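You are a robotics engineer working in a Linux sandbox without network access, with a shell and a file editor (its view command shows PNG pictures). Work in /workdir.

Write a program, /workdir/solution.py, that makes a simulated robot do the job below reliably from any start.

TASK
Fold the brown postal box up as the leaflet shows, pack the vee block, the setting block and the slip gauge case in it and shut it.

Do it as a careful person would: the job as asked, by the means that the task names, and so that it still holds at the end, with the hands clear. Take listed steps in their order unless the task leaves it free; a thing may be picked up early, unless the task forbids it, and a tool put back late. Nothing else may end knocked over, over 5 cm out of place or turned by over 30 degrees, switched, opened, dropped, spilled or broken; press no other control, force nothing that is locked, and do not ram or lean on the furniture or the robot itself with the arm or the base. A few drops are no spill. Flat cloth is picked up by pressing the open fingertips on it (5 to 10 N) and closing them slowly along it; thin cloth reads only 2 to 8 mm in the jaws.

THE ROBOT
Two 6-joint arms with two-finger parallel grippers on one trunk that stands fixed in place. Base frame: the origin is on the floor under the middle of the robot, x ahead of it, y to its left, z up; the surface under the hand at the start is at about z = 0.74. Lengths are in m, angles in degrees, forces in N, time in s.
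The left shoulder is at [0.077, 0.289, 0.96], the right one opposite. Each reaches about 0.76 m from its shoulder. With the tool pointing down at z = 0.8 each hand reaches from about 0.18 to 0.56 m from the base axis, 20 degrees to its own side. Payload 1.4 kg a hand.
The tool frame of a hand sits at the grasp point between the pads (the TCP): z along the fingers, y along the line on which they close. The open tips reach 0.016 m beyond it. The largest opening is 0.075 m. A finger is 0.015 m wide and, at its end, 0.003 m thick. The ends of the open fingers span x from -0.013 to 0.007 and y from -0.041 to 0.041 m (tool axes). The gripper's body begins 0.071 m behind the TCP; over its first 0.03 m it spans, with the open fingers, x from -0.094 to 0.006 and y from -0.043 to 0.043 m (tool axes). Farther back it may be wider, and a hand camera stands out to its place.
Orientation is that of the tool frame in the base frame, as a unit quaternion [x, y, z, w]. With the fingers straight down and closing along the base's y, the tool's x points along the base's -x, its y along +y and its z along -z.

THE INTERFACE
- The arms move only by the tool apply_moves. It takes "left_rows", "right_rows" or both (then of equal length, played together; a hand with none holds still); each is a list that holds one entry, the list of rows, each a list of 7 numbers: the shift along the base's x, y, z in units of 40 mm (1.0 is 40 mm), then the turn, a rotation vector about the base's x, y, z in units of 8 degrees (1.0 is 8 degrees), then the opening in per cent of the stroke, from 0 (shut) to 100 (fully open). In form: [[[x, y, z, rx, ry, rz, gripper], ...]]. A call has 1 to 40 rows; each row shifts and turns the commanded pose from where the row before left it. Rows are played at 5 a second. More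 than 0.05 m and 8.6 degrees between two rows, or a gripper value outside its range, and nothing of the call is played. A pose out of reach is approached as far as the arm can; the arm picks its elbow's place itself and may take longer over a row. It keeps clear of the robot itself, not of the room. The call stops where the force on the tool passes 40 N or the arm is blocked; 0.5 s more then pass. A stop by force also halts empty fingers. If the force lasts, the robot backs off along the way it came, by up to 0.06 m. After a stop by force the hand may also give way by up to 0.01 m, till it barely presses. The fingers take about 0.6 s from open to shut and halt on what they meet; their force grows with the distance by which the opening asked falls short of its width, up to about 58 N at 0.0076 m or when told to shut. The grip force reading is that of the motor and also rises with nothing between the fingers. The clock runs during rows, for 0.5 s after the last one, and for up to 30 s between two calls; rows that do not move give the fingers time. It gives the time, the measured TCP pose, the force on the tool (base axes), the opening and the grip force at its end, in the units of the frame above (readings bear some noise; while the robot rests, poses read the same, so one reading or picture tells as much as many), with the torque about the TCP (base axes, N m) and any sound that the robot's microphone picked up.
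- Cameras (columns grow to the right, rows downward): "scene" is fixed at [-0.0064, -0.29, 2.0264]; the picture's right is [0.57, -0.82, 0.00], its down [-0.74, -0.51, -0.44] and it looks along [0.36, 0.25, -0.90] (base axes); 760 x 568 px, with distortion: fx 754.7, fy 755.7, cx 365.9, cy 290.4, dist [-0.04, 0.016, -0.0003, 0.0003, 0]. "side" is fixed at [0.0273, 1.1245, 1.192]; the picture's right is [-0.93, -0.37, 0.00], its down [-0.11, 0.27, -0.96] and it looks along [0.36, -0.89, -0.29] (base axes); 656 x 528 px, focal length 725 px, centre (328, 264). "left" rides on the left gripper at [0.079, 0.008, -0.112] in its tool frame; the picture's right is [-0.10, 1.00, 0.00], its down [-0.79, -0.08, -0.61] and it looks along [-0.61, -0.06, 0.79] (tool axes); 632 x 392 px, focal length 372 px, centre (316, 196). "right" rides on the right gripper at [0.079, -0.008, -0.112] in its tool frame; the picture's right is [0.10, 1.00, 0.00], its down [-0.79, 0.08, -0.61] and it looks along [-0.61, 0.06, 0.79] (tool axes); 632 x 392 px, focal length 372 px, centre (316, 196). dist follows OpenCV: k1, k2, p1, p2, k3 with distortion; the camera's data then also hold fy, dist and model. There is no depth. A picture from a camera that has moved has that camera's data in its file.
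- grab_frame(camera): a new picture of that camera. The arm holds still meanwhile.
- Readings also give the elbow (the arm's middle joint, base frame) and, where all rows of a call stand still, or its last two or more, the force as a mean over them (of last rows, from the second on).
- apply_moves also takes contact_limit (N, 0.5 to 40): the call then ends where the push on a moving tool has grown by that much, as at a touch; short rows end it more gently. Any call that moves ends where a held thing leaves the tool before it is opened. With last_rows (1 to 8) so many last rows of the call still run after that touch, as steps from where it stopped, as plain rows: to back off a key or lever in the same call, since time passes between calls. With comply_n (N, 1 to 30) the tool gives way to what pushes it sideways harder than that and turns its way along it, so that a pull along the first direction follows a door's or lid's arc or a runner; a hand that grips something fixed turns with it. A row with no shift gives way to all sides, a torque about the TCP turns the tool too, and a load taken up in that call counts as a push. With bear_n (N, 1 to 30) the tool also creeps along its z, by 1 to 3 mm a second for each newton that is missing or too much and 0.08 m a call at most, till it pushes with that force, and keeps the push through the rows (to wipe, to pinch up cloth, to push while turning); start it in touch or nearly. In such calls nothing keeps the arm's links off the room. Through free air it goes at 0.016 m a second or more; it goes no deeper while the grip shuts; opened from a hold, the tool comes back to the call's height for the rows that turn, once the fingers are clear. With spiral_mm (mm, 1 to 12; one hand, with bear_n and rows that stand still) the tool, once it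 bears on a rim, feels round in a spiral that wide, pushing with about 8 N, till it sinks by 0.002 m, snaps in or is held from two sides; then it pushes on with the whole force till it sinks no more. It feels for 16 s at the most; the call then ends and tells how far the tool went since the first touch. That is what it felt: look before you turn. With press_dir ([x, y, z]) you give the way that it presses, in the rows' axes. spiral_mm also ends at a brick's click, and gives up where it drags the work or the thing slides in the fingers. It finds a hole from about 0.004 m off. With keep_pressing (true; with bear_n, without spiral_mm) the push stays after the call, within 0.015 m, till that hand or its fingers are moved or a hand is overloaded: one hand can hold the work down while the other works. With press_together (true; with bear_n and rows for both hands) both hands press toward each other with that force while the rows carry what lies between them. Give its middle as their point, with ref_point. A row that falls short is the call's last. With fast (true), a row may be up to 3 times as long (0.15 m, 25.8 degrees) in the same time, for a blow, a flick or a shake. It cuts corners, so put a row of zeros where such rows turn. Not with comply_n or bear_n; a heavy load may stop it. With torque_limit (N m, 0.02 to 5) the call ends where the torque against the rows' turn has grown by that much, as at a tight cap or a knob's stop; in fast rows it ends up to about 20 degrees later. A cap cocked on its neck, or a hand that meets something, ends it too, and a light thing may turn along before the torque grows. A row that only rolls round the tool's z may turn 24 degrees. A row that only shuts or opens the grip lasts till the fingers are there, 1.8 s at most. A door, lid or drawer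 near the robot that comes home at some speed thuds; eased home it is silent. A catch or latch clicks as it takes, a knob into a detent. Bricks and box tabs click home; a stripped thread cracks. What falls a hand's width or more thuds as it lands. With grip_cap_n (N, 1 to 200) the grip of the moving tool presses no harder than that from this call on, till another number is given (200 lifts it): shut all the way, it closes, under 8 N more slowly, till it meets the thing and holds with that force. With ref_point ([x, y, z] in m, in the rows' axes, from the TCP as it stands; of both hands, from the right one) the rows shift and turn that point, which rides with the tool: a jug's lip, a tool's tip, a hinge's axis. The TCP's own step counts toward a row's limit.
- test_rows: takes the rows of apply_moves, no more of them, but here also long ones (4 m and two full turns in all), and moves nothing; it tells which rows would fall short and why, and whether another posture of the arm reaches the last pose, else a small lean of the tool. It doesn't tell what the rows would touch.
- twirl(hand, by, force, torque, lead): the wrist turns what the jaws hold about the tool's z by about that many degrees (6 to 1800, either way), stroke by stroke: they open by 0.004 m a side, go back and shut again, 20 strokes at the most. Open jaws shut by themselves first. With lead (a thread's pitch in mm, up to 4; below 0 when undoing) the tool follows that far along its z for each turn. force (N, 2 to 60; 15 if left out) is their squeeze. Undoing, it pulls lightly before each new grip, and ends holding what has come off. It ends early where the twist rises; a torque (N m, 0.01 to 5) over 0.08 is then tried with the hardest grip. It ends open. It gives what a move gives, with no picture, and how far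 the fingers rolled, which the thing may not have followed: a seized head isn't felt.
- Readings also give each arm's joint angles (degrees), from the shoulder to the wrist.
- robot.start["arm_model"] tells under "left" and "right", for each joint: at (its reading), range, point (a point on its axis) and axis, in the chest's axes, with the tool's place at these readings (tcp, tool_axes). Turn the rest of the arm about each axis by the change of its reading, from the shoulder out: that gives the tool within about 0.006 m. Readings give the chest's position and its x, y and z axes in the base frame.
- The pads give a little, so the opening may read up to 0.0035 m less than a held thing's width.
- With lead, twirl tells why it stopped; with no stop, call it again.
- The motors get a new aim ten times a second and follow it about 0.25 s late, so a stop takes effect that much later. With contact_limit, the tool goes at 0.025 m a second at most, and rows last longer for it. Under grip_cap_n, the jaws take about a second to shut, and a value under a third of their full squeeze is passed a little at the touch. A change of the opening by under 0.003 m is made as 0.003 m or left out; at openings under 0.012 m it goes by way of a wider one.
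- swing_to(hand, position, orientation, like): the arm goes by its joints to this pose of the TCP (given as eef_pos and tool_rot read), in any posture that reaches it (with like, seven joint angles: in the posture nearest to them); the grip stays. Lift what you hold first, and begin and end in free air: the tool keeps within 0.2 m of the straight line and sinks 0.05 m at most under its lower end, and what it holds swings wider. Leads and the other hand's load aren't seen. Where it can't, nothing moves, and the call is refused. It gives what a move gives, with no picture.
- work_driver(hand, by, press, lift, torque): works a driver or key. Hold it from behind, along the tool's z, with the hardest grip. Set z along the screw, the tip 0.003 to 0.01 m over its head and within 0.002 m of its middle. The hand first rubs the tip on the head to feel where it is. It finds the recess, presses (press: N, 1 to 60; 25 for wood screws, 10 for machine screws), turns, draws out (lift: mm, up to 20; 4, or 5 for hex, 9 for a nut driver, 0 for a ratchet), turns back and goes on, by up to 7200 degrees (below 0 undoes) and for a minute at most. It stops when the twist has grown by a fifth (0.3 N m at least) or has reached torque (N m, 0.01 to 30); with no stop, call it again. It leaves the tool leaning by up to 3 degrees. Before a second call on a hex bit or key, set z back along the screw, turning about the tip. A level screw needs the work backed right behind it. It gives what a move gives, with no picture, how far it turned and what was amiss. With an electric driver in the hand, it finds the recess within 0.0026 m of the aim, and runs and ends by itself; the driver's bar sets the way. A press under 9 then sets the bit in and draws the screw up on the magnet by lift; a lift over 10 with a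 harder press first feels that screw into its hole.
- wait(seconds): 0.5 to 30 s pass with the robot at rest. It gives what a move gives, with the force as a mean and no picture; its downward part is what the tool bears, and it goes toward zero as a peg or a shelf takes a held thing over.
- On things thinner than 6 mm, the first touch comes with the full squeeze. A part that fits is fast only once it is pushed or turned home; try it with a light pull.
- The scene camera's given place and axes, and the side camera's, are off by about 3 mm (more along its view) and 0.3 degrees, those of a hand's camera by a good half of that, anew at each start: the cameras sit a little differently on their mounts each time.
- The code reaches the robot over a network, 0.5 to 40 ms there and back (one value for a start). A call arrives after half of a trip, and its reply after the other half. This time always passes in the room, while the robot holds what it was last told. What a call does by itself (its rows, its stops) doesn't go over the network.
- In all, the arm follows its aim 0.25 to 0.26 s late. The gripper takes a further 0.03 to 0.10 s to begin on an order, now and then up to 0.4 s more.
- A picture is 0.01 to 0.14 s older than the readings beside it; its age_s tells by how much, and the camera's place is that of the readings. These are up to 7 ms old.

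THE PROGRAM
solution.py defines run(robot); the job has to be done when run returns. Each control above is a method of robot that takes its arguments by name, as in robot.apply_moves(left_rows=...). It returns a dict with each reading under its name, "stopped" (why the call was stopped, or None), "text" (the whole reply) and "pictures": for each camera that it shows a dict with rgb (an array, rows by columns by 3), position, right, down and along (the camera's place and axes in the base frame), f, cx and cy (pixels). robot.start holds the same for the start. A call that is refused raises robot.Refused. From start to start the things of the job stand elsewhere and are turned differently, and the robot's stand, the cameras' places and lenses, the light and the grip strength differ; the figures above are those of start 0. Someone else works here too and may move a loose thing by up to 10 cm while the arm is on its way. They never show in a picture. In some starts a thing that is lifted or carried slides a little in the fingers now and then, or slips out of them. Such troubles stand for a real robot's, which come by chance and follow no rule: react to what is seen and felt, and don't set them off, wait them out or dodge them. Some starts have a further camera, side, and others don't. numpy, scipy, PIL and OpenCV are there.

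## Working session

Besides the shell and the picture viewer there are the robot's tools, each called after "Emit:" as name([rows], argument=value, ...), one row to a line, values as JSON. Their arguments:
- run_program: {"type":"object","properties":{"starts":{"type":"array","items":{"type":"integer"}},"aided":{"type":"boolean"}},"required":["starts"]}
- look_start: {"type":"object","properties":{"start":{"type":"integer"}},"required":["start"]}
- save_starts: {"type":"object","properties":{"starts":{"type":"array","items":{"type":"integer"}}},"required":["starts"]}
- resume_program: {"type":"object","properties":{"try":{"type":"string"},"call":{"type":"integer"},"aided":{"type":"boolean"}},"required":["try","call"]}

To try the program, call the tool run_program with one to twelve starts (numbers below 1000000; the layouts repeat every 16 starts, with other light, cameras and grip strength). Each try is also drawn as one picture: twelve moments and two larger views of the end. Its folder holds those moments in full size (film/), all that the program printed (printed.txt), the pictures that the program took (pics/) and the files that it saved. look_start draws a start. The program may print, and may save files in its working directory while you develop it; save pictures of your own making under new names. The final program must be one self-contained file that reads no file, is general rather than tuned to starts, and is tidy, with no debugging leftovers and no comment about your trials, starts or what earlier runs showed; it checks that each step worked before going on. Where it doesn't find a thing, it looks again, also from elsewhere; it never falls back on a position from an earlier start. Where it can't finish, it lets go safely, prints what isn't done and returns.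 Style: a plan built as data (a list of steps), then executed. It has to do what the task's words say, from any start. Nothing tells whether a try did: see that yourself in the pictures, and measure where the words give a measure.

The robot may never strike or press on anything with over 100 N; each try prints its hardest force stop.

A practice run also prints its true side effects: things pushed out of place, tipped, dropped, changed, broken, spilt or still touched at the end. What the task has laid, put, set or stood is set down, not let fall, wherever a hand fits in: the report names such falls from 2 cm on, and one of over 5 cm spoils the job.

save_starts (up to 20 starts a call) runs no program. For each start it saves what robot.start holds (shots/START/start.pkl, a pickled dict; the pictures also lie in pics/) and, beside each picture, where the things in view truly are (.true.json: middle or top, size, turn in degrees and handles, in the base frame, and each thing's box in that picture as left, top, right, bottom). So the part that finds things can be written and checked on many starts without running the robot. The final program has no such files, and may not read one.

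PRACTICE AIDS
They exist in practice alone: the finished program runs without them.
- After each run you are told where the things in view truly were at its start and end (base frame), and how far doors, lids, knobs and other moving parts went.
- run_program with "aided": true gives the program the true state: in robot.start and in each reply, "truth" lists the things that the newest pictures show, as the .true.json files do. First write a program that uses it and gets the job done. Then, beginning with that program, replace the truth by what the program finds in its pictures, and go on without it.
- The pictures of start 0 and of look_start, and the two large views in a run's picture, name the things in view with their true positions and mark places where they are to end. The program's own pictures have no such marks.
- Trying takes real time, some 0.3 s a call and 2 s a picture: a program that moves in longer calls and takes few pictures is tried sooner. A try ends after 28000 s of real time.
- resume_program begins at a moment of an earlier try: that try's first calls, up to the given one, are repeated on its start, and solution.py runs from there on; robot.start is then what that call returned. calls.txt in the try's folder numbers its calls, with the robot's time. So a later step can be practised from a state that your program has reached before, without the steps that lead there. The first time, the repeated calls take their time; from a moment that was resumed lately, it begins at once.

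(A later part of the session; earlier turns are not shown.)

```bash
cd /workdir && cat dev/moves.py
```

```text
from motion import *


def hand_axes(fingers, camera_side):
    z = unit(fingers)
    x = unit(np.array(camera_side, float) - z * (z @ camera_side))
    return np.c_[x, cross_matrix(z) @ x, z]


def pose(tip, R, opening, finger=0, **how):
    """A key from lengths in mm; with `finger` (+1 or -1 along the tool's y) the place is that finger's tip."""
    return Key((np.array(tip, float) - R[:, 1] * finger * opening / 2) / 1000, R, opening / 1000, **how)


def on_panel(name, angles, out, along=0.0, above=0.0):
    """A point (mm) given from the middle of a panel's crease, and the panel's axes: out, along, above."""
    middle, way = HINGES[name]
    R, t = panel_frame(name, angles)
    axes = R @ np.c_[cross_matrix(UP) @ way, way, UP]
    return (R @ middle + t) * 1000 + axes @ [out, along, above], axes


def pinch(name, angles, out, along, slant, camera, opening, above=0.0, roll=0.0, **how):
    """The fingers on both faces of a panel, pointing at its crease but for the slant."""
    tip, axes = on_panel(name, angles, out, along, above)
    c, s = math.cos(rad(slant)), math.sin(rad(slant))
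    R = about(axes[:, 1], roll) @ hand_axes(axes @ [-c, s, 0], axes @ [s, c, 0] * camera)
    return pose(tip, R, opening, **how)


def variants(way, **choices):
    return [way(**dict(zip(choices, values))) for values in product(*choices.values())]


def pins(us, vs, best, force):
    """Press the blank onto the table with the shut fingers, near the line along which it will be pushed."""
    def way(spot, lean, yaw):
        down = pose((*spot, 3), spin(rad([*lean, 0])) @ Rz(yaw) @ DOWN, 0, push=-force * UP)
        return 0.2 * np.hypot(*lean) + 0.08 * math.dist(spot, best), [down.but(shift=50 * UP), down.but(shift=4 * UP), down]
    return variants(way, spot=product(us, vs), lean=product((-22, 0, 22), repeat=2), yaw=range(0, 360, 45))


def flicks(name, length, places, leans, now, stages):
    """Push on a panel's edge, towards its crease, and carry it up by friction through stages of
    (angles, distance from the crease, force inwards, force down)."""
    out, along = on_panel(name, {}, 0)[1].T[:2]
    force, height = stages[0][2], on_panel(name, now, length)[0][2]
    under = min(height - 3, 10) if height > 8 else 1.5
    stages = [stage for stage in stages[:-3] if on_panel(name, stage[0], length)[0][2] > height + 5] + stages[-3:]

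    def way(place, tilt, camera, lean):
        R = about(out, tilt) @ about(np.cross(UP, out), lean) @ hand_axes(-UP, camera * along)

        def at(angles, s, inward, down=-1.0, above=-under, **how):
            return pose(on_panel(name, angles, s, place, above)[0], R, 60, np.sign(R[:, 1] @ out), push=-inward * out - down * UP, **how)
        if height > 8:
            meet = [at(now, length, 0, 0, pace=0.6), at(now, length, 0.6 * force, 0.25 * force, pace=0.6)]
            near = meet[0].but(shift=12 * out)
        else:
            near, *meet = (at({}, length + 8, 0, 2, pace=0.5), at({}, length, force, 3, pace=0.6, pause=2), at({}, length, 3, 9, pause=2),
                           at({}, length, force, 3, note='feel'), at({}, length, force, 0))
        clear = at(*stages[-3][:2], 0, 0, -22)
        return 0.4 * abs(tilt) + 0.3 * abs(lean - leans[0]) + 0.05 * abs(place), [
            near.but(shift=45 * UP), near.but(shift=8 * UP, note='settle'), near, *meet,
            *[at(*stage, pace=0.6) for stage in stages[:-1]], at(*stages[-1], above=-1.5, pause=4), clear, clear.but(shift=35 * UP)]
    return variants(way, place=places, tilt=(-20, -12, -6, 0, 6, 12, 20), camera=(-1, 1), lean=leans)


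def lifts(ear, angles):
    length, place = 49 if 'front' in ear else 47.2, -4 * np.sign(HINGES[ear][0][0] * HINGES[ear][1][0])
    return flicks(ear, length, [place], (4.5, 2, 8), angles, [({ear: a}, length - inset, *push) for a, inset, *push in (
        (13, 0, 6.5), (26, 0, 5.5, 1), (42, 1, 4, 2.5), (60, 5, 2.4, 1.5), (80, 11, 1.7, 0), (112, 13, 1.4, 0))])


def wall(front, top, inner):
    return {'front': front, 'top': top, 'inner': inner}


def raises(angles):
    return flicks('inner', 35.6, (-12, 0, 12), (16, 10), angles, [(wall(front, bend, bend), out, force) for front, bend, out, force in (
        (18, 6, 35.6, 5), (35, 10, 35.6, 4.5), (52, 10, 33, 3.5), (72, 10, 28, 3.5), (90, 10, 22, 3.5))])


def ajar(angle):
    """The back and the lid when the lid has come up that far from flat."""
    back = min(0.58 * angle, 90)
    return {'back': back, 'lid': angle - back}


def hoists(angles):
    return flicks('flap', 30.2, (-40, 0, 40), (20, 12), angles, [({'back': back, 'lid': lid}, out, force) for back, lid, out, force in (
        (16, 10, 30, 2), (26, 24, 26, 2), (36, 34, 20, 1.5), (50, 42, 15, 1.3), (70, 48, 12, 1.3))])


def hauls(ear, angles):
    """Stand a side up by its lifted ear, and turn the ear back so that it won't prop the side."""
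    side = PANELS[ear][0]
    outward = np.sign(HINGES[ear][0][0] * HINGES[ear][1][0])
    first, (hinge, axis) = angles[side], HINGES[side]

    def way(start, end, camera, bend):
        def at(a, e, slant, torque=0.0, g=0, above=0, **how):
            key = pinch(ear, {ear: e, side: a}, 24, 5 * outward, -slant * outward, camera, g, above, **how)
            swing = np.cross(axis, key.tip - hinge)
            return key._replace(tip=key.tip + 0.008 * key.R[:, 2], push=torque * swing / (swing @ swing))
        wide, last = at(first, bend, start, 0, 50, -10), at(65, -5, end, 0, 36, pause=1)
        return 0.08 * abs(start - 30) + 0.08 * abs(end - 60) + 0.1 * abs(bend - 65), [
            wide.but(back=45), wide, at(first, bend, start, 0, 24, pace=0.4), at(first, bend, start, pause=2, note='pinched'),
            at(first + 30, bend - 5, (2 * start + end) / 3, 0.16), at(first / 2 + 60, bend - 20, (start + 2 * end) / 3, 0.16),
            at(88, 10, end, 0.12), at(105, -50, end, 0.12, pause=3), at(65, -5, end), last, last.but(back=45)]
    return variants(way, start=(-10, 10, 30), end=(60, 75, 90, 105), camera=(-1, 1), bend=(60, 75))


def lifted(angles, by):
    """The creases when the lid has been pushed up by so many degrees."""
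    back = min(angles['back'] + 0.58 * by, 90)
    return {**angles, 'back': back, 'lid': angles['back'] + angles['lid'] + by - back}


def lid_grasps(upper):
    """Slants and camera sides that keep the fingers' broad side off the lid."""
    if not upper:
        return list(product((-30, -15, 0, 15, 30), (-1, 1)))
    return [(-upper * slant, upper) for slant in (30, 45, 60, 75, 90)] + [(-upper * slant, -upper) for slant in (25, 40, 55)]


def rolls(name, angles):
    """Pinch a wing or the flap of the raised lid and roll it in."""
    now, upper = angles['back'] + angles['lid'], np.sign(HINGES[name][1][1])

    def way(along, grasp, early, lifts, top):
        at = lambda by, a, g=0, **how: pinch(name, {**lifted(angles, by), name: a}, 17, along, *grasp, g, squeeze=45, **how)
        (first, last), start, rest = lifts, angles[name] + early, 0.5 * top
        grip = at(first, start, pause=2, note='pinched')

        def behind(by, gap, opening, **how):
            tip, axes = on_panel(name, lifted(angles, by), 17, along, -gap - early / 5)
            return pose(tip, grip.R, opening, -np.sign(grip.R[:, 1] @ axes[:, 2]), **how)
        wide, free = behind(0, 15, 60), at(max(last, 20 - now) if last < 0 else 0.6 * last, rest, 30, pause=1)._replace(R=at(last, rest).R)
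        return 0.1 * early + 0.2 * (140 - top) + 0.05 * abs(first - 15), [
            wide.but(back=45), wide, behind(first, 2, 40), behind(first, 2, 16, pace=0.3), grip,
            *[at(*both) for both in np.linspace((first, start), (last, top), 5)[1:-1]],
            at(last, top, pause=4), at(last, (top + rest) / 2), at(last, rest), at(last, rest, 20), free, free.but(back=45)]
    if name == 'flap':
        return variants(way, along=(-30, 0, 30), grasp=lid_grasps(upper), early=(20, 35),
                        lifts=[(6, 8 - now), (6, 25 - now)], top=(110, 125, 140))
    return variants(way, along=[38 * upper], grasp=lid_grasps(upper), early=(15, 30, 45), lifts=[(by, by) for by in (8, 20, 35)], top=(120, 140))


def presses(angles):
    """Press on the top of the front wall with the shut fingers."""
    def way(place, across, along, yaw):
        on = pose((place, -66.5, 43), Ry(along) @ Rx(across) @ Rz(yaw) @ DOWN, 0)
        return 0.5 * abs(across) + 0.2 * abs(along) + 0.05 * abs(place), [
            on.but(shift=45 * UP), on.but(shift=6 * UP, note='settle'), on, on.but(push=-7 * UP, pause=1, note='borne'),
            on.but(push=-27 * UP, pause=3), on, on.but(shift=45 * UP)]
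    return variants(way, place=(-30, 0, 30), across=(-12, 0, 12), along=(-15, 0, 15), yaw=(90, 270))


def levels(angles):
    """Press the tray back down when the box has come to rest on its lid."""
    def way(lean, yaw):
        keys = [pose(1000 * put(bend('back', -share * angles['back']), on_blank((0, 25))) + 4 * UP, Rx(-lean) @ Rz(yaw) @ DOWN, 0, pace=0.4)
                for share in (1.3, 0.8, 0.4, 0.1)]
        return 0.2 * abs(lean - 30), [keys[0].but(back=50), *keys, keys[-1].but(back=70)]
    return variants(way, lean=(20, 30, 40), yaw=range(0, 360, 45))


def crimps(ear, angles):
    """Sweep an ear round with one finger while the other keeps outside the side, then squeeze the two flat together."""
    hinge, axes = on_panel(ear, {PANELS[ear][0]: 90}, 0)
    out, inward = axes[:, 0], axes[:, 2]
    now = rad(angles[ear])

    def way(lean, tilt):
        R = about(out, lean) @ about(np.cross(UP, out), tilt) @ hand_axes(-UP, -out)

        def at(beyond, within, opening, push=(0, 0), **how):
            return pose(hinge - 5 * UP + beyond * out + within * inward, R, opening, np.sign(R[:, 1] @ inward),
                        push=push[0] * out + push[1] * inward, squeeze=8, **how)
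        far = 36 + 0.4 * max(-tilt, 0)
        first = at(far, min(47 * math.sin(now) - 22, 0), 14)
        free, last = at(20, 20, 34, pause=1), at(-40, 18, 42).but(shift=6 * UP)
        return 0.3 * abs(lean) + 0.2 * abs(tilt), [
            first.but(back=50), first, at(far, 0, 14, (0, 1)), at(far - 8, 16, 30, (-1, 1)), at(far / 2 - 10, 26, 42, (-1.5, 0)),
            at(-18, 22, 36, (-1.5, -1), pace=0.7), at(-24, 12, 18, (-1, 0), pace=0.4), at(-24, 5, 0, (-1, 0), pause=5),
            at(-24, 18, 30, pace=0.5), at(0, 24, 38), free, free.but(back=32), last.but(back=26), last,
            last.but(24, shift=13.5 * inward, push=3.5 * inward, pause=2), last, last.but(back=45)]
    return variants(way, lean=(-12, 0, 12), tilt=(-30, -15, 0, 15, 30))


def strokes(angles, stages, leanings, ending):
    """Lead the inner wall with one finger, while the other keeps outside the front, through stages of (front, top, inner,
    the first's distance from the crease, share of the lean, the other's distance from the front, force inwards, force down)."""
    def way(tilt, camera, leaning):
        upright = Ry(tilt) @ hand_axes(-UP, (camera, 0, 0))

        def at(front, top, inner, out=stages[0][3], lean=1, slack=None, inward=0, down=0, above=-2, **how):
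            tip, R = on_panel('inner', wall(front, top, inner), out, 0, above)[0], Rx(lean * leaning) @ upright
            foot, axes = on_panel('front', {'front': front}, 0, 0, -1.5)
            opening = 50 if slack is None else (tip - foot) @ axes[:, 2] / abs(R[:, 1] @ axes[:, 2]) + slack
            return pose(tip, R, opening, np.sign(R[1, 1]), push=np.array([0, inward, -down]), pace=0.5 if down < 8 else 0.22,
                        pause=1, squeeze=16, **how)
        first = at(angles['front'], angles['top'], angles['inner'], note='settle', above=-18)
        return 0.3 * abs(tilt) + 0.3 * (leanings[0] - leaning), [first.but(back=40), first, *[at(*stage) for stage in stages], *ending(at, upright)]
    return variants(way, tilt=(-24, -12, 0, 12, 24), camera=(-1, 1), leaning=leanings)


def bends(angles):
    """Stand the front up and bend its top over onto the ears."""
    return strokes(angles, [(*creases, 25, 1, None, *push) for creases, push in (
        ((70, 8, 5), (2, 0)), ((90, 16, 12), (5, 1)), ((90, 32, 19), (5, 3)), ((90, 45, 27), (2, 5.5)), ((88, 80, 20), (-1.5, 9)),
        ((88, 90, 25), (-2, 14)), ((88, 90, 25), (-2, 14)), ((80, 75, 10), (0, 2)))], (16, 8),
        lambda at, _: [at(60, 57, 2, above=-20), at(60, 57, 2, above=-20).but(back=40)])


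def tucks(angles):
    """Catch the front between the fingers and stand it up, roll the inner wall down over the ears, and rock the shut
    fingers so that they drive its tabs into the slots."""
    rest, first = angles['top'] + angles['inner'], max(angles['front'] + 8, 64)

    def stage(front, curl, out, lean, slack, inward, extra=0):
        strain = max(curl - rest, 8)
        top, dip = min(54 + 0.7 * strain, 90), rad(front + rest + strain - 180)
        spring = 6 * min(strain / 70, 1) * (math.cos(dip) + 0.3 * math.sin(dip))
        return front, top, rest + strain - top, out, lean, slack, inward, spring + extra

    def ending(at, R):
        first, low, rocked = (pose((0, -68.2 - lean / 8, 9), Rx(-lean) @ R, 0, squeeze=45) for lean in (6, -1, 21))
        rock = [rocked.but(push=-15 * UP, pace=0.5, pause=2), rocked.but(push=-3 * UP, pause=1, squeeze=3), low.but(pause=1, squeeze=3)]
        return [first.but(12, push=-2.5 * UP, pace=0.4, squeeze=16), first.but(push=-2.5 * UP, pause=4, squeeze=16, note='doubled'),
                first.but(push=-2 * UP, pause=2), low.but(push=2 * UP, pause=4), low.but(pause=2, squeeze=3), low.but(pause=3), *rock,
                low.but(pause=3, note='pinched'), *rock, low.but(30, pause=2), low.but(30, back=58)]
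    return strokes(angles, [
        stage(first, 180 - first, 27, 1, 16, 0.5), stage(first, 180 - first, 27, 1, 1, 2), stage(77, 118, 22, 0.7, 0, 3),
        stage(87, 122, 21, 0.35, 0, 3), stage(89, 135, 22, 0.15, 1, 1), stage(90, 146, 25, 0.1, 2, -1),
        stage(90, 154, 27, 0, 3.5, -1, 1)], (36, 30, 24), ending)


def steers(angles, handles, frames, down):
    """Pinch the box by a standing side or ear and take it through frames, bearing down on it."""
    def way(name, along, slant, camera, steep):
        place = along if 'side' in name else 5 * np.sign(HINGES[name][0][0] * HINGES[name][1][0])

        def at(opening, **how):
            return pinch(name, {**angles, name: min(angles[name] + steep, 90)}, 18 if 'side' in name else 24, place, slant, camera,
                         opening, squeeze=45 if down else 30, **how)
        last = at(30, pause=1).within(frames[-1])
        return 0.1 * abs(slant) + 0.1 * steep, [
            at(40).but(back=45), at(40), at(0, pause=2, note='pinched'),
            *[at(0).within(frame)._replace(push=-down * UP) for frame in frames], at(0, pause=1).within(frames[-1]), last, last.but(back=45)]
    return variants(way, name=handles, along=(-35, 0, 35), slant=range(-45, 46, 15), camera=(-1, 1), steep=(5, 20))


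def slides(angles, handles, now, goal):
    """Slide the box from one (x, y, yaw) to another."""
    return steers(angles, handles, [relative(frame_at(*place), frame_at(*now)) for place in np.linspace(now, goal, 5)[1:]], 0)


def rocks(crease, by, angles):
    """Rock the tray over a crease and back, so that the table bends up the panel beyond it."""
    return steers(angles, ['side-', 'side+'], [bend(crease, -by * s) for s in (0.25, 0.5, 0.75, 1, 1, 1, 0.75, 0.5, 0.25, 0)], 5)


def rakes(name, length, anchor, top, angles):
    """Press one finger on the card inside a standing panel, and with the other bend the panel over to `top` degrees."""
    out, along = on_panel(name, {}, 0)[1].T[:2]
    raised = [{key: s * angles[key] for key in ('back', 'lid')} for s in ((1, 0.6, 0.3, 0) if 'wing' in name else (0,))]
    hold, first = min(length - 4, 0.6 * anchor), min(anchor, 60 - length * math.cos(rad(angles[name])))

    def way(place, tilt, camera):
        def at(lean, opening, down=0, inward=0, state={}, above=1.5, anchor=anchor, **how):
            R = about(out, tilt) @ about(np.cross(UP, out), -lean) @ hand_axes(-UP, camera * along)
            tip = on_panel(name, state, -anchor, place, 1.5)[0] + (above - 1.5) * UP
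            return pose(tip, R, opening, -np.sign(R[:, 1] @ out), push=-down * UP - inward * out, squeeze=22, **how)

        def over(angle, **how):
            span = anchor + hold * np.exp(1j * rad(angle))
            return at(deg(np.angle(span)), abs(span), np.interp(angle, (125, 150, 175), (12, 21, 26)), np.interp(angle, (120, 170), (0, 5)), **how)
        near = [at(6, 75, state=state, above=7, anchor=first) for state in raised]
        clear = [at(18, 75, state=state, above=8) for state in raised[::-1]]
        return 0.3 * abs(tilt) + 0.05 * abs(place), [
            near[0].but(shift=45 * UP), *near, near[-1].but(note='settle'), at(6, 75, above=6), at(6, 75, above=0), at(6, 75, 15),
            at(18, 0.95 * anchor + 0.5 * length, 13, pace=0.6), over(95, pace=0.5), over(120, pace=0.2),
            *[over(angle, pace=0.4, pause=1) for angle in range(135, top, 15)], over(top, pause=8), over(top - 20),
            at(26, 70, 14, pace=0.3, pause=2), *clear, clear[-1].but(shift=45 * UP)]
    return variants(way, place=(-20, 0, 20), tilt=(-24, -12, 0, 12, 24), camera=(-1, 1))


def over(item, R):
    """A pose near one with these axes from which the camera sees an item steeply and whole."""
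    lean = deg(math.asin(-R[2, 0]))
    R = about(R[:, 1], max(lean - 20, 0)) @ R
    return pose(item.size[2] / 2 * UP, R, 75).but(back=75 + 3 * max(lean - 20, 0), shift=15 * R[:, 0] + 10 * UP)


def hands_over(item, lying, goal, rise, skews=(0,)):
    """Take an item that lies at one frame and set it down at another, `rise` mm above the table on the way.
    Jaws that close askew turn it square."""
    def way(camera, lean, turn, quarter, skew):
        R = Ry(camera * lean) @ hand_axes(-UP, (camera, 0, 0))
        low = pose((8 * R[0, 2], 0, 4 + 6 * abs(R[0, 2])), R, 0, squeeze=50)
        start, end = (lying[0] @ Rz(quarter + skew), lying[1]), (goal[0] @ Rz(turn), goal[1])
        swing, loose = unspin(end[0] @ start[0].T), min(item.size[0], item.size[1] + 3) + 7
        gate = end[1] + unit(start[1] - end[1]) * min(0.16, 0.8 * math.dist(start[1], end[1]))
        if rise > 40 and gate[1] > 0.07:
            gate = np.array([math.copysign(0.16, gate[0]), 0.07, 0])

        def high(share, place, **how):
            return low.but(shift=rise * UP, push=item.weight * UP, **how).within((spin(share * swing) @ start[0], place * [1, 1, 0]))
        above, beside = [loose + 3] * 2 if lying[1][2] > CARD / 2 else [75, 75 if skew else loose + 16]
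        take = [over(item, R), low.but(above, shift=28 * UP, note='settle'), low.but(beside), low.but(pause=4, note='gripped')]
        leave = [low.but(push=-2 * UP, pace=0.5, pause=1, note='set_down'), low.but(loose, pause=3), low.but(loose, shift=80 * UP)]
        return 0.15 * abs(lean - 5) + 0.3 * abs(skew) + quarter / 30, [
            *[key.within(start) for key in take], high(0, start[1], note='trim'), high(0.5, (start[1] + gate) / 2),
            high(1, gate, note='trim'), high(1, end[1], note='trim'), *[key.within(end) for key in leave]]
    return variants(way, camera=(-1, 1), lean=range(-25, 46, 5 if len(skews) == 1 else 10), turn=(0, 180),
                    quarter=range(0, 180, round(deg(item.period()))), skew=skews)


def packs(item, start):
    return hands_over(item, start, (np.eye(3), item.slot()), 48)


def nudges(item, start, turn, stroke, bearing):
    """Push an item along the table with the shut fingers; the push and the arm's bearing are turned so far from its length."""
    frame, face = (start[0] @ Rz(turn), start[1]), np.abs(Rz(turn)[:2, 0]) @ item.size[:2] / 2

    def way(heading, lean, roll):
        R = Rz(bearing - turn + heading) @ Ry(-lean) @ Rz(roll) @ DOWN
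        balls = 1000 * ((FINGER_BALLS[:, :3] * [1, np.sign(R[0, 1]), 1] - TIP * UP) @ R.T + FINGER_BALLS[:, 3:] * [1, 0, -1])
        lead = max(map(tuple, balls[balls[:, 2] < item.size[2] - 9]))
        on = pose((-face - lead[0], 3 * R[1, 2] - lead[1], 9), R, 0)
        drag = item.weight * (np.array([0.4, 0, 0]) + np.array([0.7, 0, -2.2]) * max(-R[0, 2], 0))
        return 0.1 * lean + 0.1 * lead[0], [key.within(frame) for key in (
            over(item, R), on.but(shift=(-9, 0, 35)), on.but(shift=(-10, 0, 10), note='settle'), on.but(shift=(-10, 0, 0)), on,
            *[on.but(shift=(by, 0, 0), push=drag, pace=0.6, pause=1) for by in (4, stroke)],
            on.but(shift=(stroke - 8, 0, 4)), on.but(back=30, shift=(stroke - 8, 0, 45)))]
    return variants(way, heading=range(-32, 33, 8), lean=(10, 30, 45, 55, 62), roll=range(0, 360, 90))


def draws(shift):
    """Press on the blank with the shut fingers and draw it along the table."""
    pull = 3.3 * unit(shift) - 6 * UP

    def way(heading, lean, roll):
        on = pose((0, 30, 3), Rz(heading) @ Ry(lean) @ Rz(roll) @ DOWN, 0)
        return 0.1 * lean, [
            on.but(shift=60 * UP), on.but(shift=8 * UP, note='settle'), on.but(shift=-2 * UP), on.but(push=-6 * UP), on.but(push=pull),
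            on.but(shift=shift, push=pull, pace=0.7, pause=3), on.but(shift=shift, push=-6 * UP), on.but(shift=shift),
            on.but(shift=shift + 60 * UP)]
    return variants(way, heading=range(0, 360, 20), lean=(0, 20, 40), roll=range(0, 360, 90))


def shuts(angles):
    """Stroke the lid over so that the back wall leads, draw the flap in with the other finger, and press the lid home."""
    back, lid = angles['back'], angles['lid']
    stages = [(85, 5, 120), (90, 15, 118), (90, 30, 115), (90, 45, 112, 0.8), (90, 58, 110, 0.6)] if lid < 30 else [
        (back + 8, lid + 2, 62), (75, max(lid, 56), 64), (88, 60, 76, 0.8), (90, 64, 92, 0.6)]

    def way(camera, tilt, leaning, place):
        def at(spot, lean, opening=0, push=(0, 0), **how):
            R = Rx(-lean) @ Ry(tilt) @ hand_axes(-UP, (camera, 0, 0))
            return pose((place, *spot[-2:]), R, opening, np.sign(R[1, 1]), push=np.array([0.0, *push]), squeeze=10, **how)

        def behind(back, lid, out, share=1.0, gap=4, **how):
            return at(on_panel('lid', {'back': back, 'lid': lid}, out, 0, -gap)[0], share * leaning, **how)

        def hook(back, gap, **how):
            key = behind(back, lid, 135, 0.8, 1.5, **how)
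            return key._replace(tip=key.tip + 0.024 * key.R[:, 2] + [0, gap / 1000, 0])
        first, *rise = [behind(back, lid, stages[0][2], gap=25)] if back + lid > 75 else [
            hook(back, 22), *[hook(angle, 0, push=(-1, 0)) for angle in np.linspace(back, 80 - lid, 4)]]
        return 0.3 * abs(tilt) + 0.2 * (40 - leaning) + 0.05 * abs(place), [
            first.but(back=40), first, *rise, *[behind(*stage, pace=0.6) for stage in stages], at((-28, 82), 14, 0, (-0.5, -1)),
            at((-28, 82), 12, 52, (-0.5, -1), pause=2), at((-28, 82), -8, 50, (-0.5, -1), pace=0.5, pause=1),
            at((-28, 82), -16, 40, (0, -1), pace=0.4), at((-28, 82), -24, 32, (0.5, -1), pace=0.4),
            at((-26, 82), -30, 26, (2, -1), pace=0.4, pause=2), at((-28, 55), -28, 26, (2, -2), pace=0.4, pause=2),
            at((-30, 54), -14, 32, (0, -2), pace=0.5), at((-30, 52), 12, 40, (0, -2), pause=1),
            at((-30, 43), 10, 40, (0, -3), pace=0.5, pause=2), at((-30, 60), 10, 40), at((0, 140), 10, 40)]
    return variants(way, camera=(-1, 1), tilt=(-24, -12, 0, 12, 24), leaning=(30, 40), place=(-30, 0, 30))


def gazes(target, distance, roll):
    """Point a hand's camera at a place (base frame), with the hand rolled about that far."""
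    def way(pitch, yaw, extra):
        R = Rz(yaw) @ Ry(-pitch) @ Rz(roll + extra) @ DOWN
        tip = target - R @ (np.array([-0.35, 0, 0.93]) * distance + [0.079, 0, -0.112 - TIP])
        return 0.1 * (abs(pitch - 10) + abs(extra)), [Key(tip, R, STROKE)]
    return variants(way, pitch=range(-10, 61, 10), yaw=range(-45, 46, 15), extra=(-20, 0, 20))
```

```bash
cd /workdir && cat dev/xp.py && cat dev/state.py && cat dev/brief.py dev/tab.py dev/log.sh
```

```text
"""development harness: logging subclass of Packer; AIDED uses the truth for the box"""
from job import *
import job, pickle, time
np.set_printoptions(precision=1,suppress=True,linewidth=200)
TN={'left side':'side-','right side':'side+','left back ear':'back ear-','right back ear':'back ear+','left front ear':'front ear-','right front ear':'front ear+','back wall':'back','front wall':'front','lid':'lid','lid flap':'flap','wall top':'top','inner wall':'inner','left lid wing':'wing-','right lid wing':'wing+'}
SH={'side-':'s-','side+':'s+','front ear-':'fe-','front ear+':'fe+','back ear-':'be-','back ear+':'be+','front':'fr','top':'tp','inner':'in','back':'bk','lid':'lid','flap':'fl','wing-':'w-','wing+':'w+'}
FINE=[]
def tangles(T): return {TN[t['name'][17:]]:t['now'] for t in T if t['name'][17:] in TN}
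def tthing(T,n='brown postal box'):
    b=[t for t in T if t['name']==n]
    return np.array([*b[0]['centre'][:2],rad(b[0]['yaw']+90*(n=='vee block'))]) if b else None
def ints(a): return '('+','.join('%.0f'%x for x in a).replace('-0,','0,')+')'
def overlay(W,v):
    W.aim(v); pts,px,n,sw,free=W.edges(v); im=(255*(v.rgb[...,::-1]/255.)**.7).astype(np.uint8)
    for (x,y),f in zip(px,free): cv2.circle(im,(int(round(x)),int(round(y))),1,(255,0,0) if f else (0,0,255),-1)
    return im
def push(arm):
    p,R,points,axes=arm.chain.forward(arm.q)
    return np.linalg.lstsq(np.cross(axes,p+TIP*R[:,2]-points)/STIFFNESS[:,None],arm.goal-arm.q,rcond=None)[0]
def world(chains,x,P,table):
    """a World from saved x, P, also of the old layout"""
    W=World(chains); W.table=table
    if len(x)==len(W.x): W.x,W.P=x.copy(),P.copy(); return W
    old=['play','scene','side']+[h+k for h in HANDS for k in ('',' joints',' slack',' foot')]; a=list(range(17)); b=list(range(17))
    for i,k in enumerate(old):
        if k in W.at: a+=range(17+6*i,23+6*i); b+=range(W.at[k].start,W.at[k].stop)
    W.x[b]=x[a]; W.P[np.ix_(b,b)]=P[np.ix_(a,a)]; return W
def log(*a):
    with open('log.txt','a') as f: print(*a,file=f)
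job.print=log
class X(Packer):
    n=0; mock=False; aided=False; detail=(); step=''; index=0
    def __init__(s,robot):
        super().__init__(robot); s.T={}; s.shown={}; s.t0=time.time(); s.batch=[]; s.peak=0
    def note(s,reply):
        for t in reply.get('truth') or []: s.T[t['name']]=t
    @property
    def truth(s): return list(s.T.values())
    def take(s,reply):
        super().take(reply); s.note(reply); s.peak=max([s.peak]+[np.linalg.norm(reply[h+'_ft_force']) for h in HANDS])
        for l in reply.get('text','').split('\n'):
            if l.strip() and not s.mock and not l.startswith(('left joints','right joints','stops so','head pan','left_','right_','t:','chest','truth')): log('  TEXT',l[:200])
    def view(s,c,reply=None):
        reply=reply or s.robot.grab_frame(camera=c); s.note(reply); v=super().view(c,reply); s.n+=1; v.n=s.n
        if not s.mock:
            p=dict(reply['pictures'][c]); p['rgb']=cv2.imencode('.png',p['rgb'])[1]
            pickle.dump(dict(name=c,pic=p,q=v.q,cast=v.cast,clear=np.packbits(v.clear>0),truth=s.truth,x=s.world.x.copy(),P=s.world.P.copy(),step=s.step,t=s.reply['t']),open(f'v{s.n:03d}.pk','wb'))
        return v
    def true_state(s):
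        x=s.state(**tangles(s.truth)); b=tthing(s.truth)
        if b is not None: b[2]=x[2]+wrap(b[2]-x[2]); x[:3]=b
        return x
    def diff(s,a,b,least=1.5):
        Rb=Rz(deg(b[2])); d=a-b
        return 'box%s'%ints([*(Rb.T@[*d[:2],0])[:2]*1000,deg(d[2])]),[k for k in SH if abs(deg(d[3+CREASES.index(k)]))>least]
    def st(s,tag,*hs):
        Rb,tb=s.world.box(); A=tangles(s.truth); ch=[k for k in SH if k in A and abs(A[k]-s.shown.get(k,0))>1.5]; s.shown.update({k:A[k] for k in ch})
        log(tag,*[f"{h[0]} d{ints(Rb.T@(s.measured(h).tip-s.wanted(h).tip)*1000)} F{ints(Rb.T@push(s.arms[h]))} g{s.arms[h].opening*1000:.0f}/{s.reply[h+'_finger_force']:.0f} a{ints(deg(Rb.T@unspin(s.measured(h).R@s.wanted(h).R.T)))}"+(" R"+ints(Rb.T@s.reply[h+"_ft_force"]) if np.linalg.norm(s.reply[h+"_ft_force"])>18 else "") for h in hs],s.diff(s.true_state(),s.state())[0],' '.join(f'{SH[k]}={A[k]:.0f}' for k in ch if k not in FINE),*[f'{A[k]:.1f}' for k in FINE],*([ints(10*on_panel('inner',A,38.6)[0][1:])] if 'inner' in FINE else []))
    def follow(s,hand,keys):
        if not any(d in s.step for d in s.detail): return super().follow(hand,keys)
        for k in keys: super().follow(hand,[k]); s.st('   '+ints(relative((k.R,k.tip),s.world.box())[1]*1000),hand)
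    def work(s,ways,choice,item=None,outcome=None):
        k=ways()[choice.index][1][1] if choice.index is not None else None
        log('  %s %s%s room %.0f merit %.0f (%s) #%s'%(getattr(ways,'func',ways).__qualname__.replace('.<locals>','').replace('Packer.',''),choice.hand,'' if not item else ' '+item,choice.room,choice.merit,choice.why,choice.index),ints([*s.pose()[:2]*1000,deg(s.pose()[2])]))
        super().work(ways,choice,item,outcome)
        if item and not s.mock and 'by_' in str(ways): s.view('scene'); log('    ',ints(ways.args[:2]) if 'push' in str(ways) else '',ints(s.places[item][:3]*[1000,1000,57.3]),'->',ints(tthing(s.truth,item)*[1000,1000,57.3]) if s.T else '')
        if s.mock and item and 'push' in str(ways):
            t=s.T[item]; t['centre']=list(np.array(t['centre'])+Rz(deg(s.places[item][2])+ways.args[0])[:,0]*ways.args[1]/1000); log('    ',ints(ways.args[:2]),ints(np.array(t['centre'])*1000))
        elif s.mock and item:
            K=ways()[choice.index][1]; F=s.world.box(); a,b=K[1].within(F),K[-1].within(F); t=s.T[item]; dy=deg(unspin(b.R@a.R.T)[2])
            t['centre']=list(b.tip+Rz(dy)@(np.array(t['centre'])-a.tip)); t['yaw']=deg(bearing(b.R[:,1]))+90*(item!='vee block'); log('    ',ints(a.tip[:2]*1000),'->',ints(b.tip[:2]*1000))
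    def sight(s,hand,item=None):
        a=relative((np.eye(3),s.measured(hand).tip),s.world.box())[1]; was=s.places.get(item)
        if not s.mock: super().sight(hand,item)
        d=(relative((np.eye(3),s.measured(hand).tip),s.world.box())[1]-a)*1000 if not item else (s.places[item]-was)[:3]*[1000,1000,57]
        if abs(d).max()>2.5: log('    sight v%d corr'%s.n,ints(d))
    def inspect(s,before,after):
        n=s.n; x,P=s.world.x.copy(),s.world.P.copy()
        if s.mock: s.world.reset(slice(0,17),after,[.001,.001]+[.01]*15); return
        try: super().inspect(before,after)
        finally: pickle.dump(dict(views=list(range(n+1,s.n+1)),before=before,after=after,x=x,P=P,table=s.world.table,leaflet=s.leaflet,chains=s.world.chains,true=s.true_state(),est=s.state(),step=s.step,places=s.places),open(f'i{n+1:03d}.pk','wb'))
        t=s.true_state(); e=s.state(); bx,ch=s.diff(np.r_[e[:3],t[3:]],np.r_[after[:3],getattr(s,'was',before)[3:]],3); s.was=t; eb,ec=s.diff(e,t,5); g=lambda x,k:deg(x[3+CREASES.index(k)])
        ec=[k for k in ec if before[3+CREASES.index(k)]!=after[3+CREASES.index(k)] or (abs(g(e,k)-g(t,k))>14 and k not in ('top','inner'))]
        log('    => i%d'%(n+1),bx,*[f'{SH[k]}={g(t,k):.0f}' for k in ch],'peak %.0f'%s.peak,*(['| err',*[f'{SH[k]}{g(e,k)-g(t,k):+.0f}' for k in ec]] if ec else [])); s.peak=0
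    def spot_items(s,view):
        if not s.mock:
            r=super().spot_items(view)
            for n in r:
                if s.places[n][3] and n in s.step: R,t=relative(frame_at(*s.places[n]),s.world.box()); log('    lies at',ints([*t[:2]*1000,deg(unspin(R)[2])]),'v%d'%s.n)
            return r
        s.places.update({n:np.r_[tthing(s.truth,n),CARD*(math.dist(tthing(s.truth,n)[:2],s.pose()[:2])<.07)] for n in ITEMS}); return set(ITEMS)
    def save(s):
        pickle.dump({k:v for k,v in s.__dict__.items() if k not in ('robot','reply','view')},open('state_%02d.pk'%s.index,'wb'))
_attempt=job.attempt
def attempt(b,step):
    i=[s.what for s in PLAN].index(step.what); b.step,b.index=step.what,i
    log('%d %s  t=%.1f call=%d real=%.0f'%(i,step.what,b.reply['t'],b.robot.count,time.time()-b.t0))
    if not b.attempts[step.what]: b.calls=b.robot.count; b.save()
    _attempt(b,step)
job.attempt=attempt
class Counted:
    def __init__(s,r): s.r=r; s.count=0; s.start=r.start; s.Refused=r.Refused
    def __getattr__(s,k):
        def f(**a): s.count+=1; return getattr(s.r,k)(**a)
        return f
def go(robot,aided=False,resume=None,last=99,detail=(),plan=None,tries=None):
    plan=[s._replace(tries=tries or s.tries) for s in plan or PLAN]
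    if resume:
        S=pickle.load(open('/workdir/shots/15/start.pkl','rb'))
        for k in ('arm_model','chest position'): robot.start.setdefault(k,S[k])
        waited='left_joint angles' not in robot.start
        if waited: robot.start.update(robot.wait(seconds=.5))
    b=X(Counted(robot))
    if resume:
        b.__dict__.update(pickle.load(open('/workdir/runs/%s/state_%02d.pk'%resume,'rb'))); b.__dict__.pop('packed',0); b.world=world(b.world.chains,b.world.x,b.world.P,getattr(b.world,'table',getattr(b,'table',0))); b.t0=time.time(); [setattr(a,'unsure',True) for a in b.arms.values()]; b.robot.count=b.calls+waited-(resume[0][:3]=='076'); b.step=''
    b.aided,b.detail,b.mock=aided,detail,type(robot).__name__=='Mock'
    left=execute(b,plan[b.index:last+1])
    log('LEFT',[s.what for s in left[:1]],'t=%.0f real=%.0f'%(b.reply['t'],time.time()-b.t0)); print('left:',[s.what for s in left[:1]])
    return b
"""load a saved state offline"""
import sys,os; os.environ['OPENBLAS_NUM_THREADS']='1'; sys.path[:0]=['/workdir','/workdir/dev']
from xp import *
import util,glob
class _R:
    Refused=Exception
    def __init__(s): s.start=util.start(15)
def load(run,i):
    b=X(_R()); b.__dict__.update(pickle.load(open(rundir(run)+'/state_%02d.pk'%i,'rb'))); return b
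from mont import mont
def rundir(run):
    if isinstance(run,tuple): return '/workdir/runs/%03d_start%d'%run
    return run if isinstance(run,str) else glob.glob('/workdir/runs/%03d_*'%run)[0]
_CH={}
def chains(run):
    if run not in _CH: _CH[run]=pickle.load(open(sorted(glob.glob(rundir(run)+'/i*.pk'))[0],'rb'))
    return _CH[run]['chains']
def ld(run,n):
    """view, world, record"""
    d=pickle.load(open(rundir(run)+'/v%03d.pk'%n,'rb')); p=dict(d['pic']); p['rgb']=cv2.imdecode(p['rgb'],1)
    v=View(d['name'],p,d['q'],d['cast']); v.clear=np.unpackbits(d['clear'])[:v.clear.size].reshape(v.clear.shape).astype(np.float32); v.n=n
    W=world(chains(run),d['x'],d['P'],_CH[run]['table']); W.aim(v); return v,W,d
def bgr(v,g=.7): return np.ascontiguousarray((255*(v.rgb[...,::-1]/255.)**g).astype(np.uint8))
def insp(run,n): return pickle.load(open(rundir(run)+'/i%03d.pk'%n,'rb'))
def insps(run): return [int(f[-6:-3]) for f in sorted(glob.glob(rundir(run)+'/i*.pk'))]
def crop(v,W,x,size=(420,300),im=None):
    p=v.project(np.vstack(slabs(x[:3],dict(zip(CREASES,deg(x[3:]))))))
    c=(p.min(0)+p.max(0))/2; s=max((p.max(0)-p.min(0))/size)*1.1
    M=np.array([[1/s,0,size[0]/2-c[0]/s],[0,1/s,size[1]/2-c[1]/s]])
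    return cv2.warpAffine(bgr(v) if im is None else im,M,size,flags=cv2.INTER_CUBIC)
def tray(v,x,im=None,size=(630,400),names=('base','side+','side-','front')):
    S=slabs(x[:3],dict(zip(CREASES,deg(x[3:]))))
    p=v.project(np.vstack([S[NAMES.index(n)] for n in names]))
    c=(p.min(0)+p.max(0))/2; s=max((p.max(0)-p.min(0))/size)*1.25
    M=np.array([[1/s,0,size[0]/2-c[0]/s],[0,1/s,size[1]/2-c[1]/s]])
    return cv2.warpAffine(bgr(v) if im is None else im,M,size,flags=cv2.INTER_CUBIC),M

def allowed(W,I):
    def f(place):
        if I['leaflet']:
            R,t,bounds=I['leaflet']
            if block_gaps(bounds,(np.r_[place,TABLE_Z]+np.linspace(0,.25,11)[:,None]*UP-t)@R).min()<.025: return False
        return inside(W.table,place)>0
    return f
def found(v,W,I,known={}):
    c=v.clear.copy(); F=find_items(v,allowed(W,I),lambda p:CARD*(inside(HULLS[0],relative(frame_at(*p,0),W.box())[1][:2])>0),known); v.clear=c
    return {k:(fit_item(v,ITEMS[k],p[:2],p[3])[0],p) for k,p in F.items()}
"""compact summary of run logs: python3 dev/brief.py RUN..."""
import sys,glob,re
for r in sys.argv[1:]:
  for d in sorted(glob.glob('/workdir/runs/%03d_*'%int(r))):
    L=open(d+'/log.txt').read().split('\n'); blocks=[]
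    for l in L:
        if re.match(r'\d+ ',l): blocks.append([l])
        elif blocks: blocks[-1].append(l)
    print('==',d[14:],L[-2][:100])
    for b,n in zip(blocks,blocks[1:]+[['end']]):
        again=n[0].split()[0]==b[0].split()[0] or (n[0]=='end' and 'LEFT []' not in L[-2]) or (n[0]!='end' and int(n[0].split()[0])<int(b[0].split()[0]))
        odd=[l for l in b[1:] if (': ' in l and 'click' not in l)]
        if odd or (again and not ('pack' in b[0] and 'set_aside' in b[1])):
            print(' ',re.sub(r' +t=\S+| real.*','',b[0]),'|',' '.join(re.sub(r' merit.*?#',' #',re.sub(r'\S*ways |box\(-?[01],-?[01],-?[01]\) ','',l.strip()))[:110] for l in b[1:] if l.strip() and not l.startswith(('LEFT','  TEXT stop'))))
"""python3 dev/tab.py 'regex of step' [first run]: the last work line and outcome of each attempt"""
import sys,glob,re
first=int(sys.argv[2]) if len(sys.argv)>2 else 0
for d in sorted(glob.glob('/workdir/runs/*')):
    if int(d[14:17])<first: continue
    try: L=open(d+'/log.txt').read().split('\n')
    except: continue
    blocks=[]
    for l in L:
        if re.match(r'\d+ ',l): blocks.append([l])
        elif blocks: blocks[-1].append(l)
    for b in blocks:
        if re.search(sys.argv[1],b[0]):
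            k=[i for i,l in enumerate(b) if 'do.ways' in l]
            if k: print(d[14:],re.sub(r' +t=\S+| real.*','',b[0]),'|',' '.join(re.sub(r' merit.*?#',' #',re.sub(r'\S*ways |box\(-?[01],-?[01],-?[01]\) |=> i\d+','',l.strip()))[:70] for l in b[k[-1]:] if l.strip() and not l.strip().startswith(('LEFT','TEXT','(','sight')))[:140])
#!/bin/bash
# log.sh RUNGLOB [FROM [TO]]
awk -v a=${2:-0} -v b=${3:-99} '/^[0-9]+ /{p=($1>=a&&$1<=b)} p' /workdir/runs/$1*/log.txt | sed 's/ real=[0-9]*//; s/ merit [0-9]*//; s/Fold.do.ways //; s/  t=[0-9.]*//; s/(the readings.*//; s/; the commanded.*//' | grep -v 'TEXT stopped' | cut -c1-150
```

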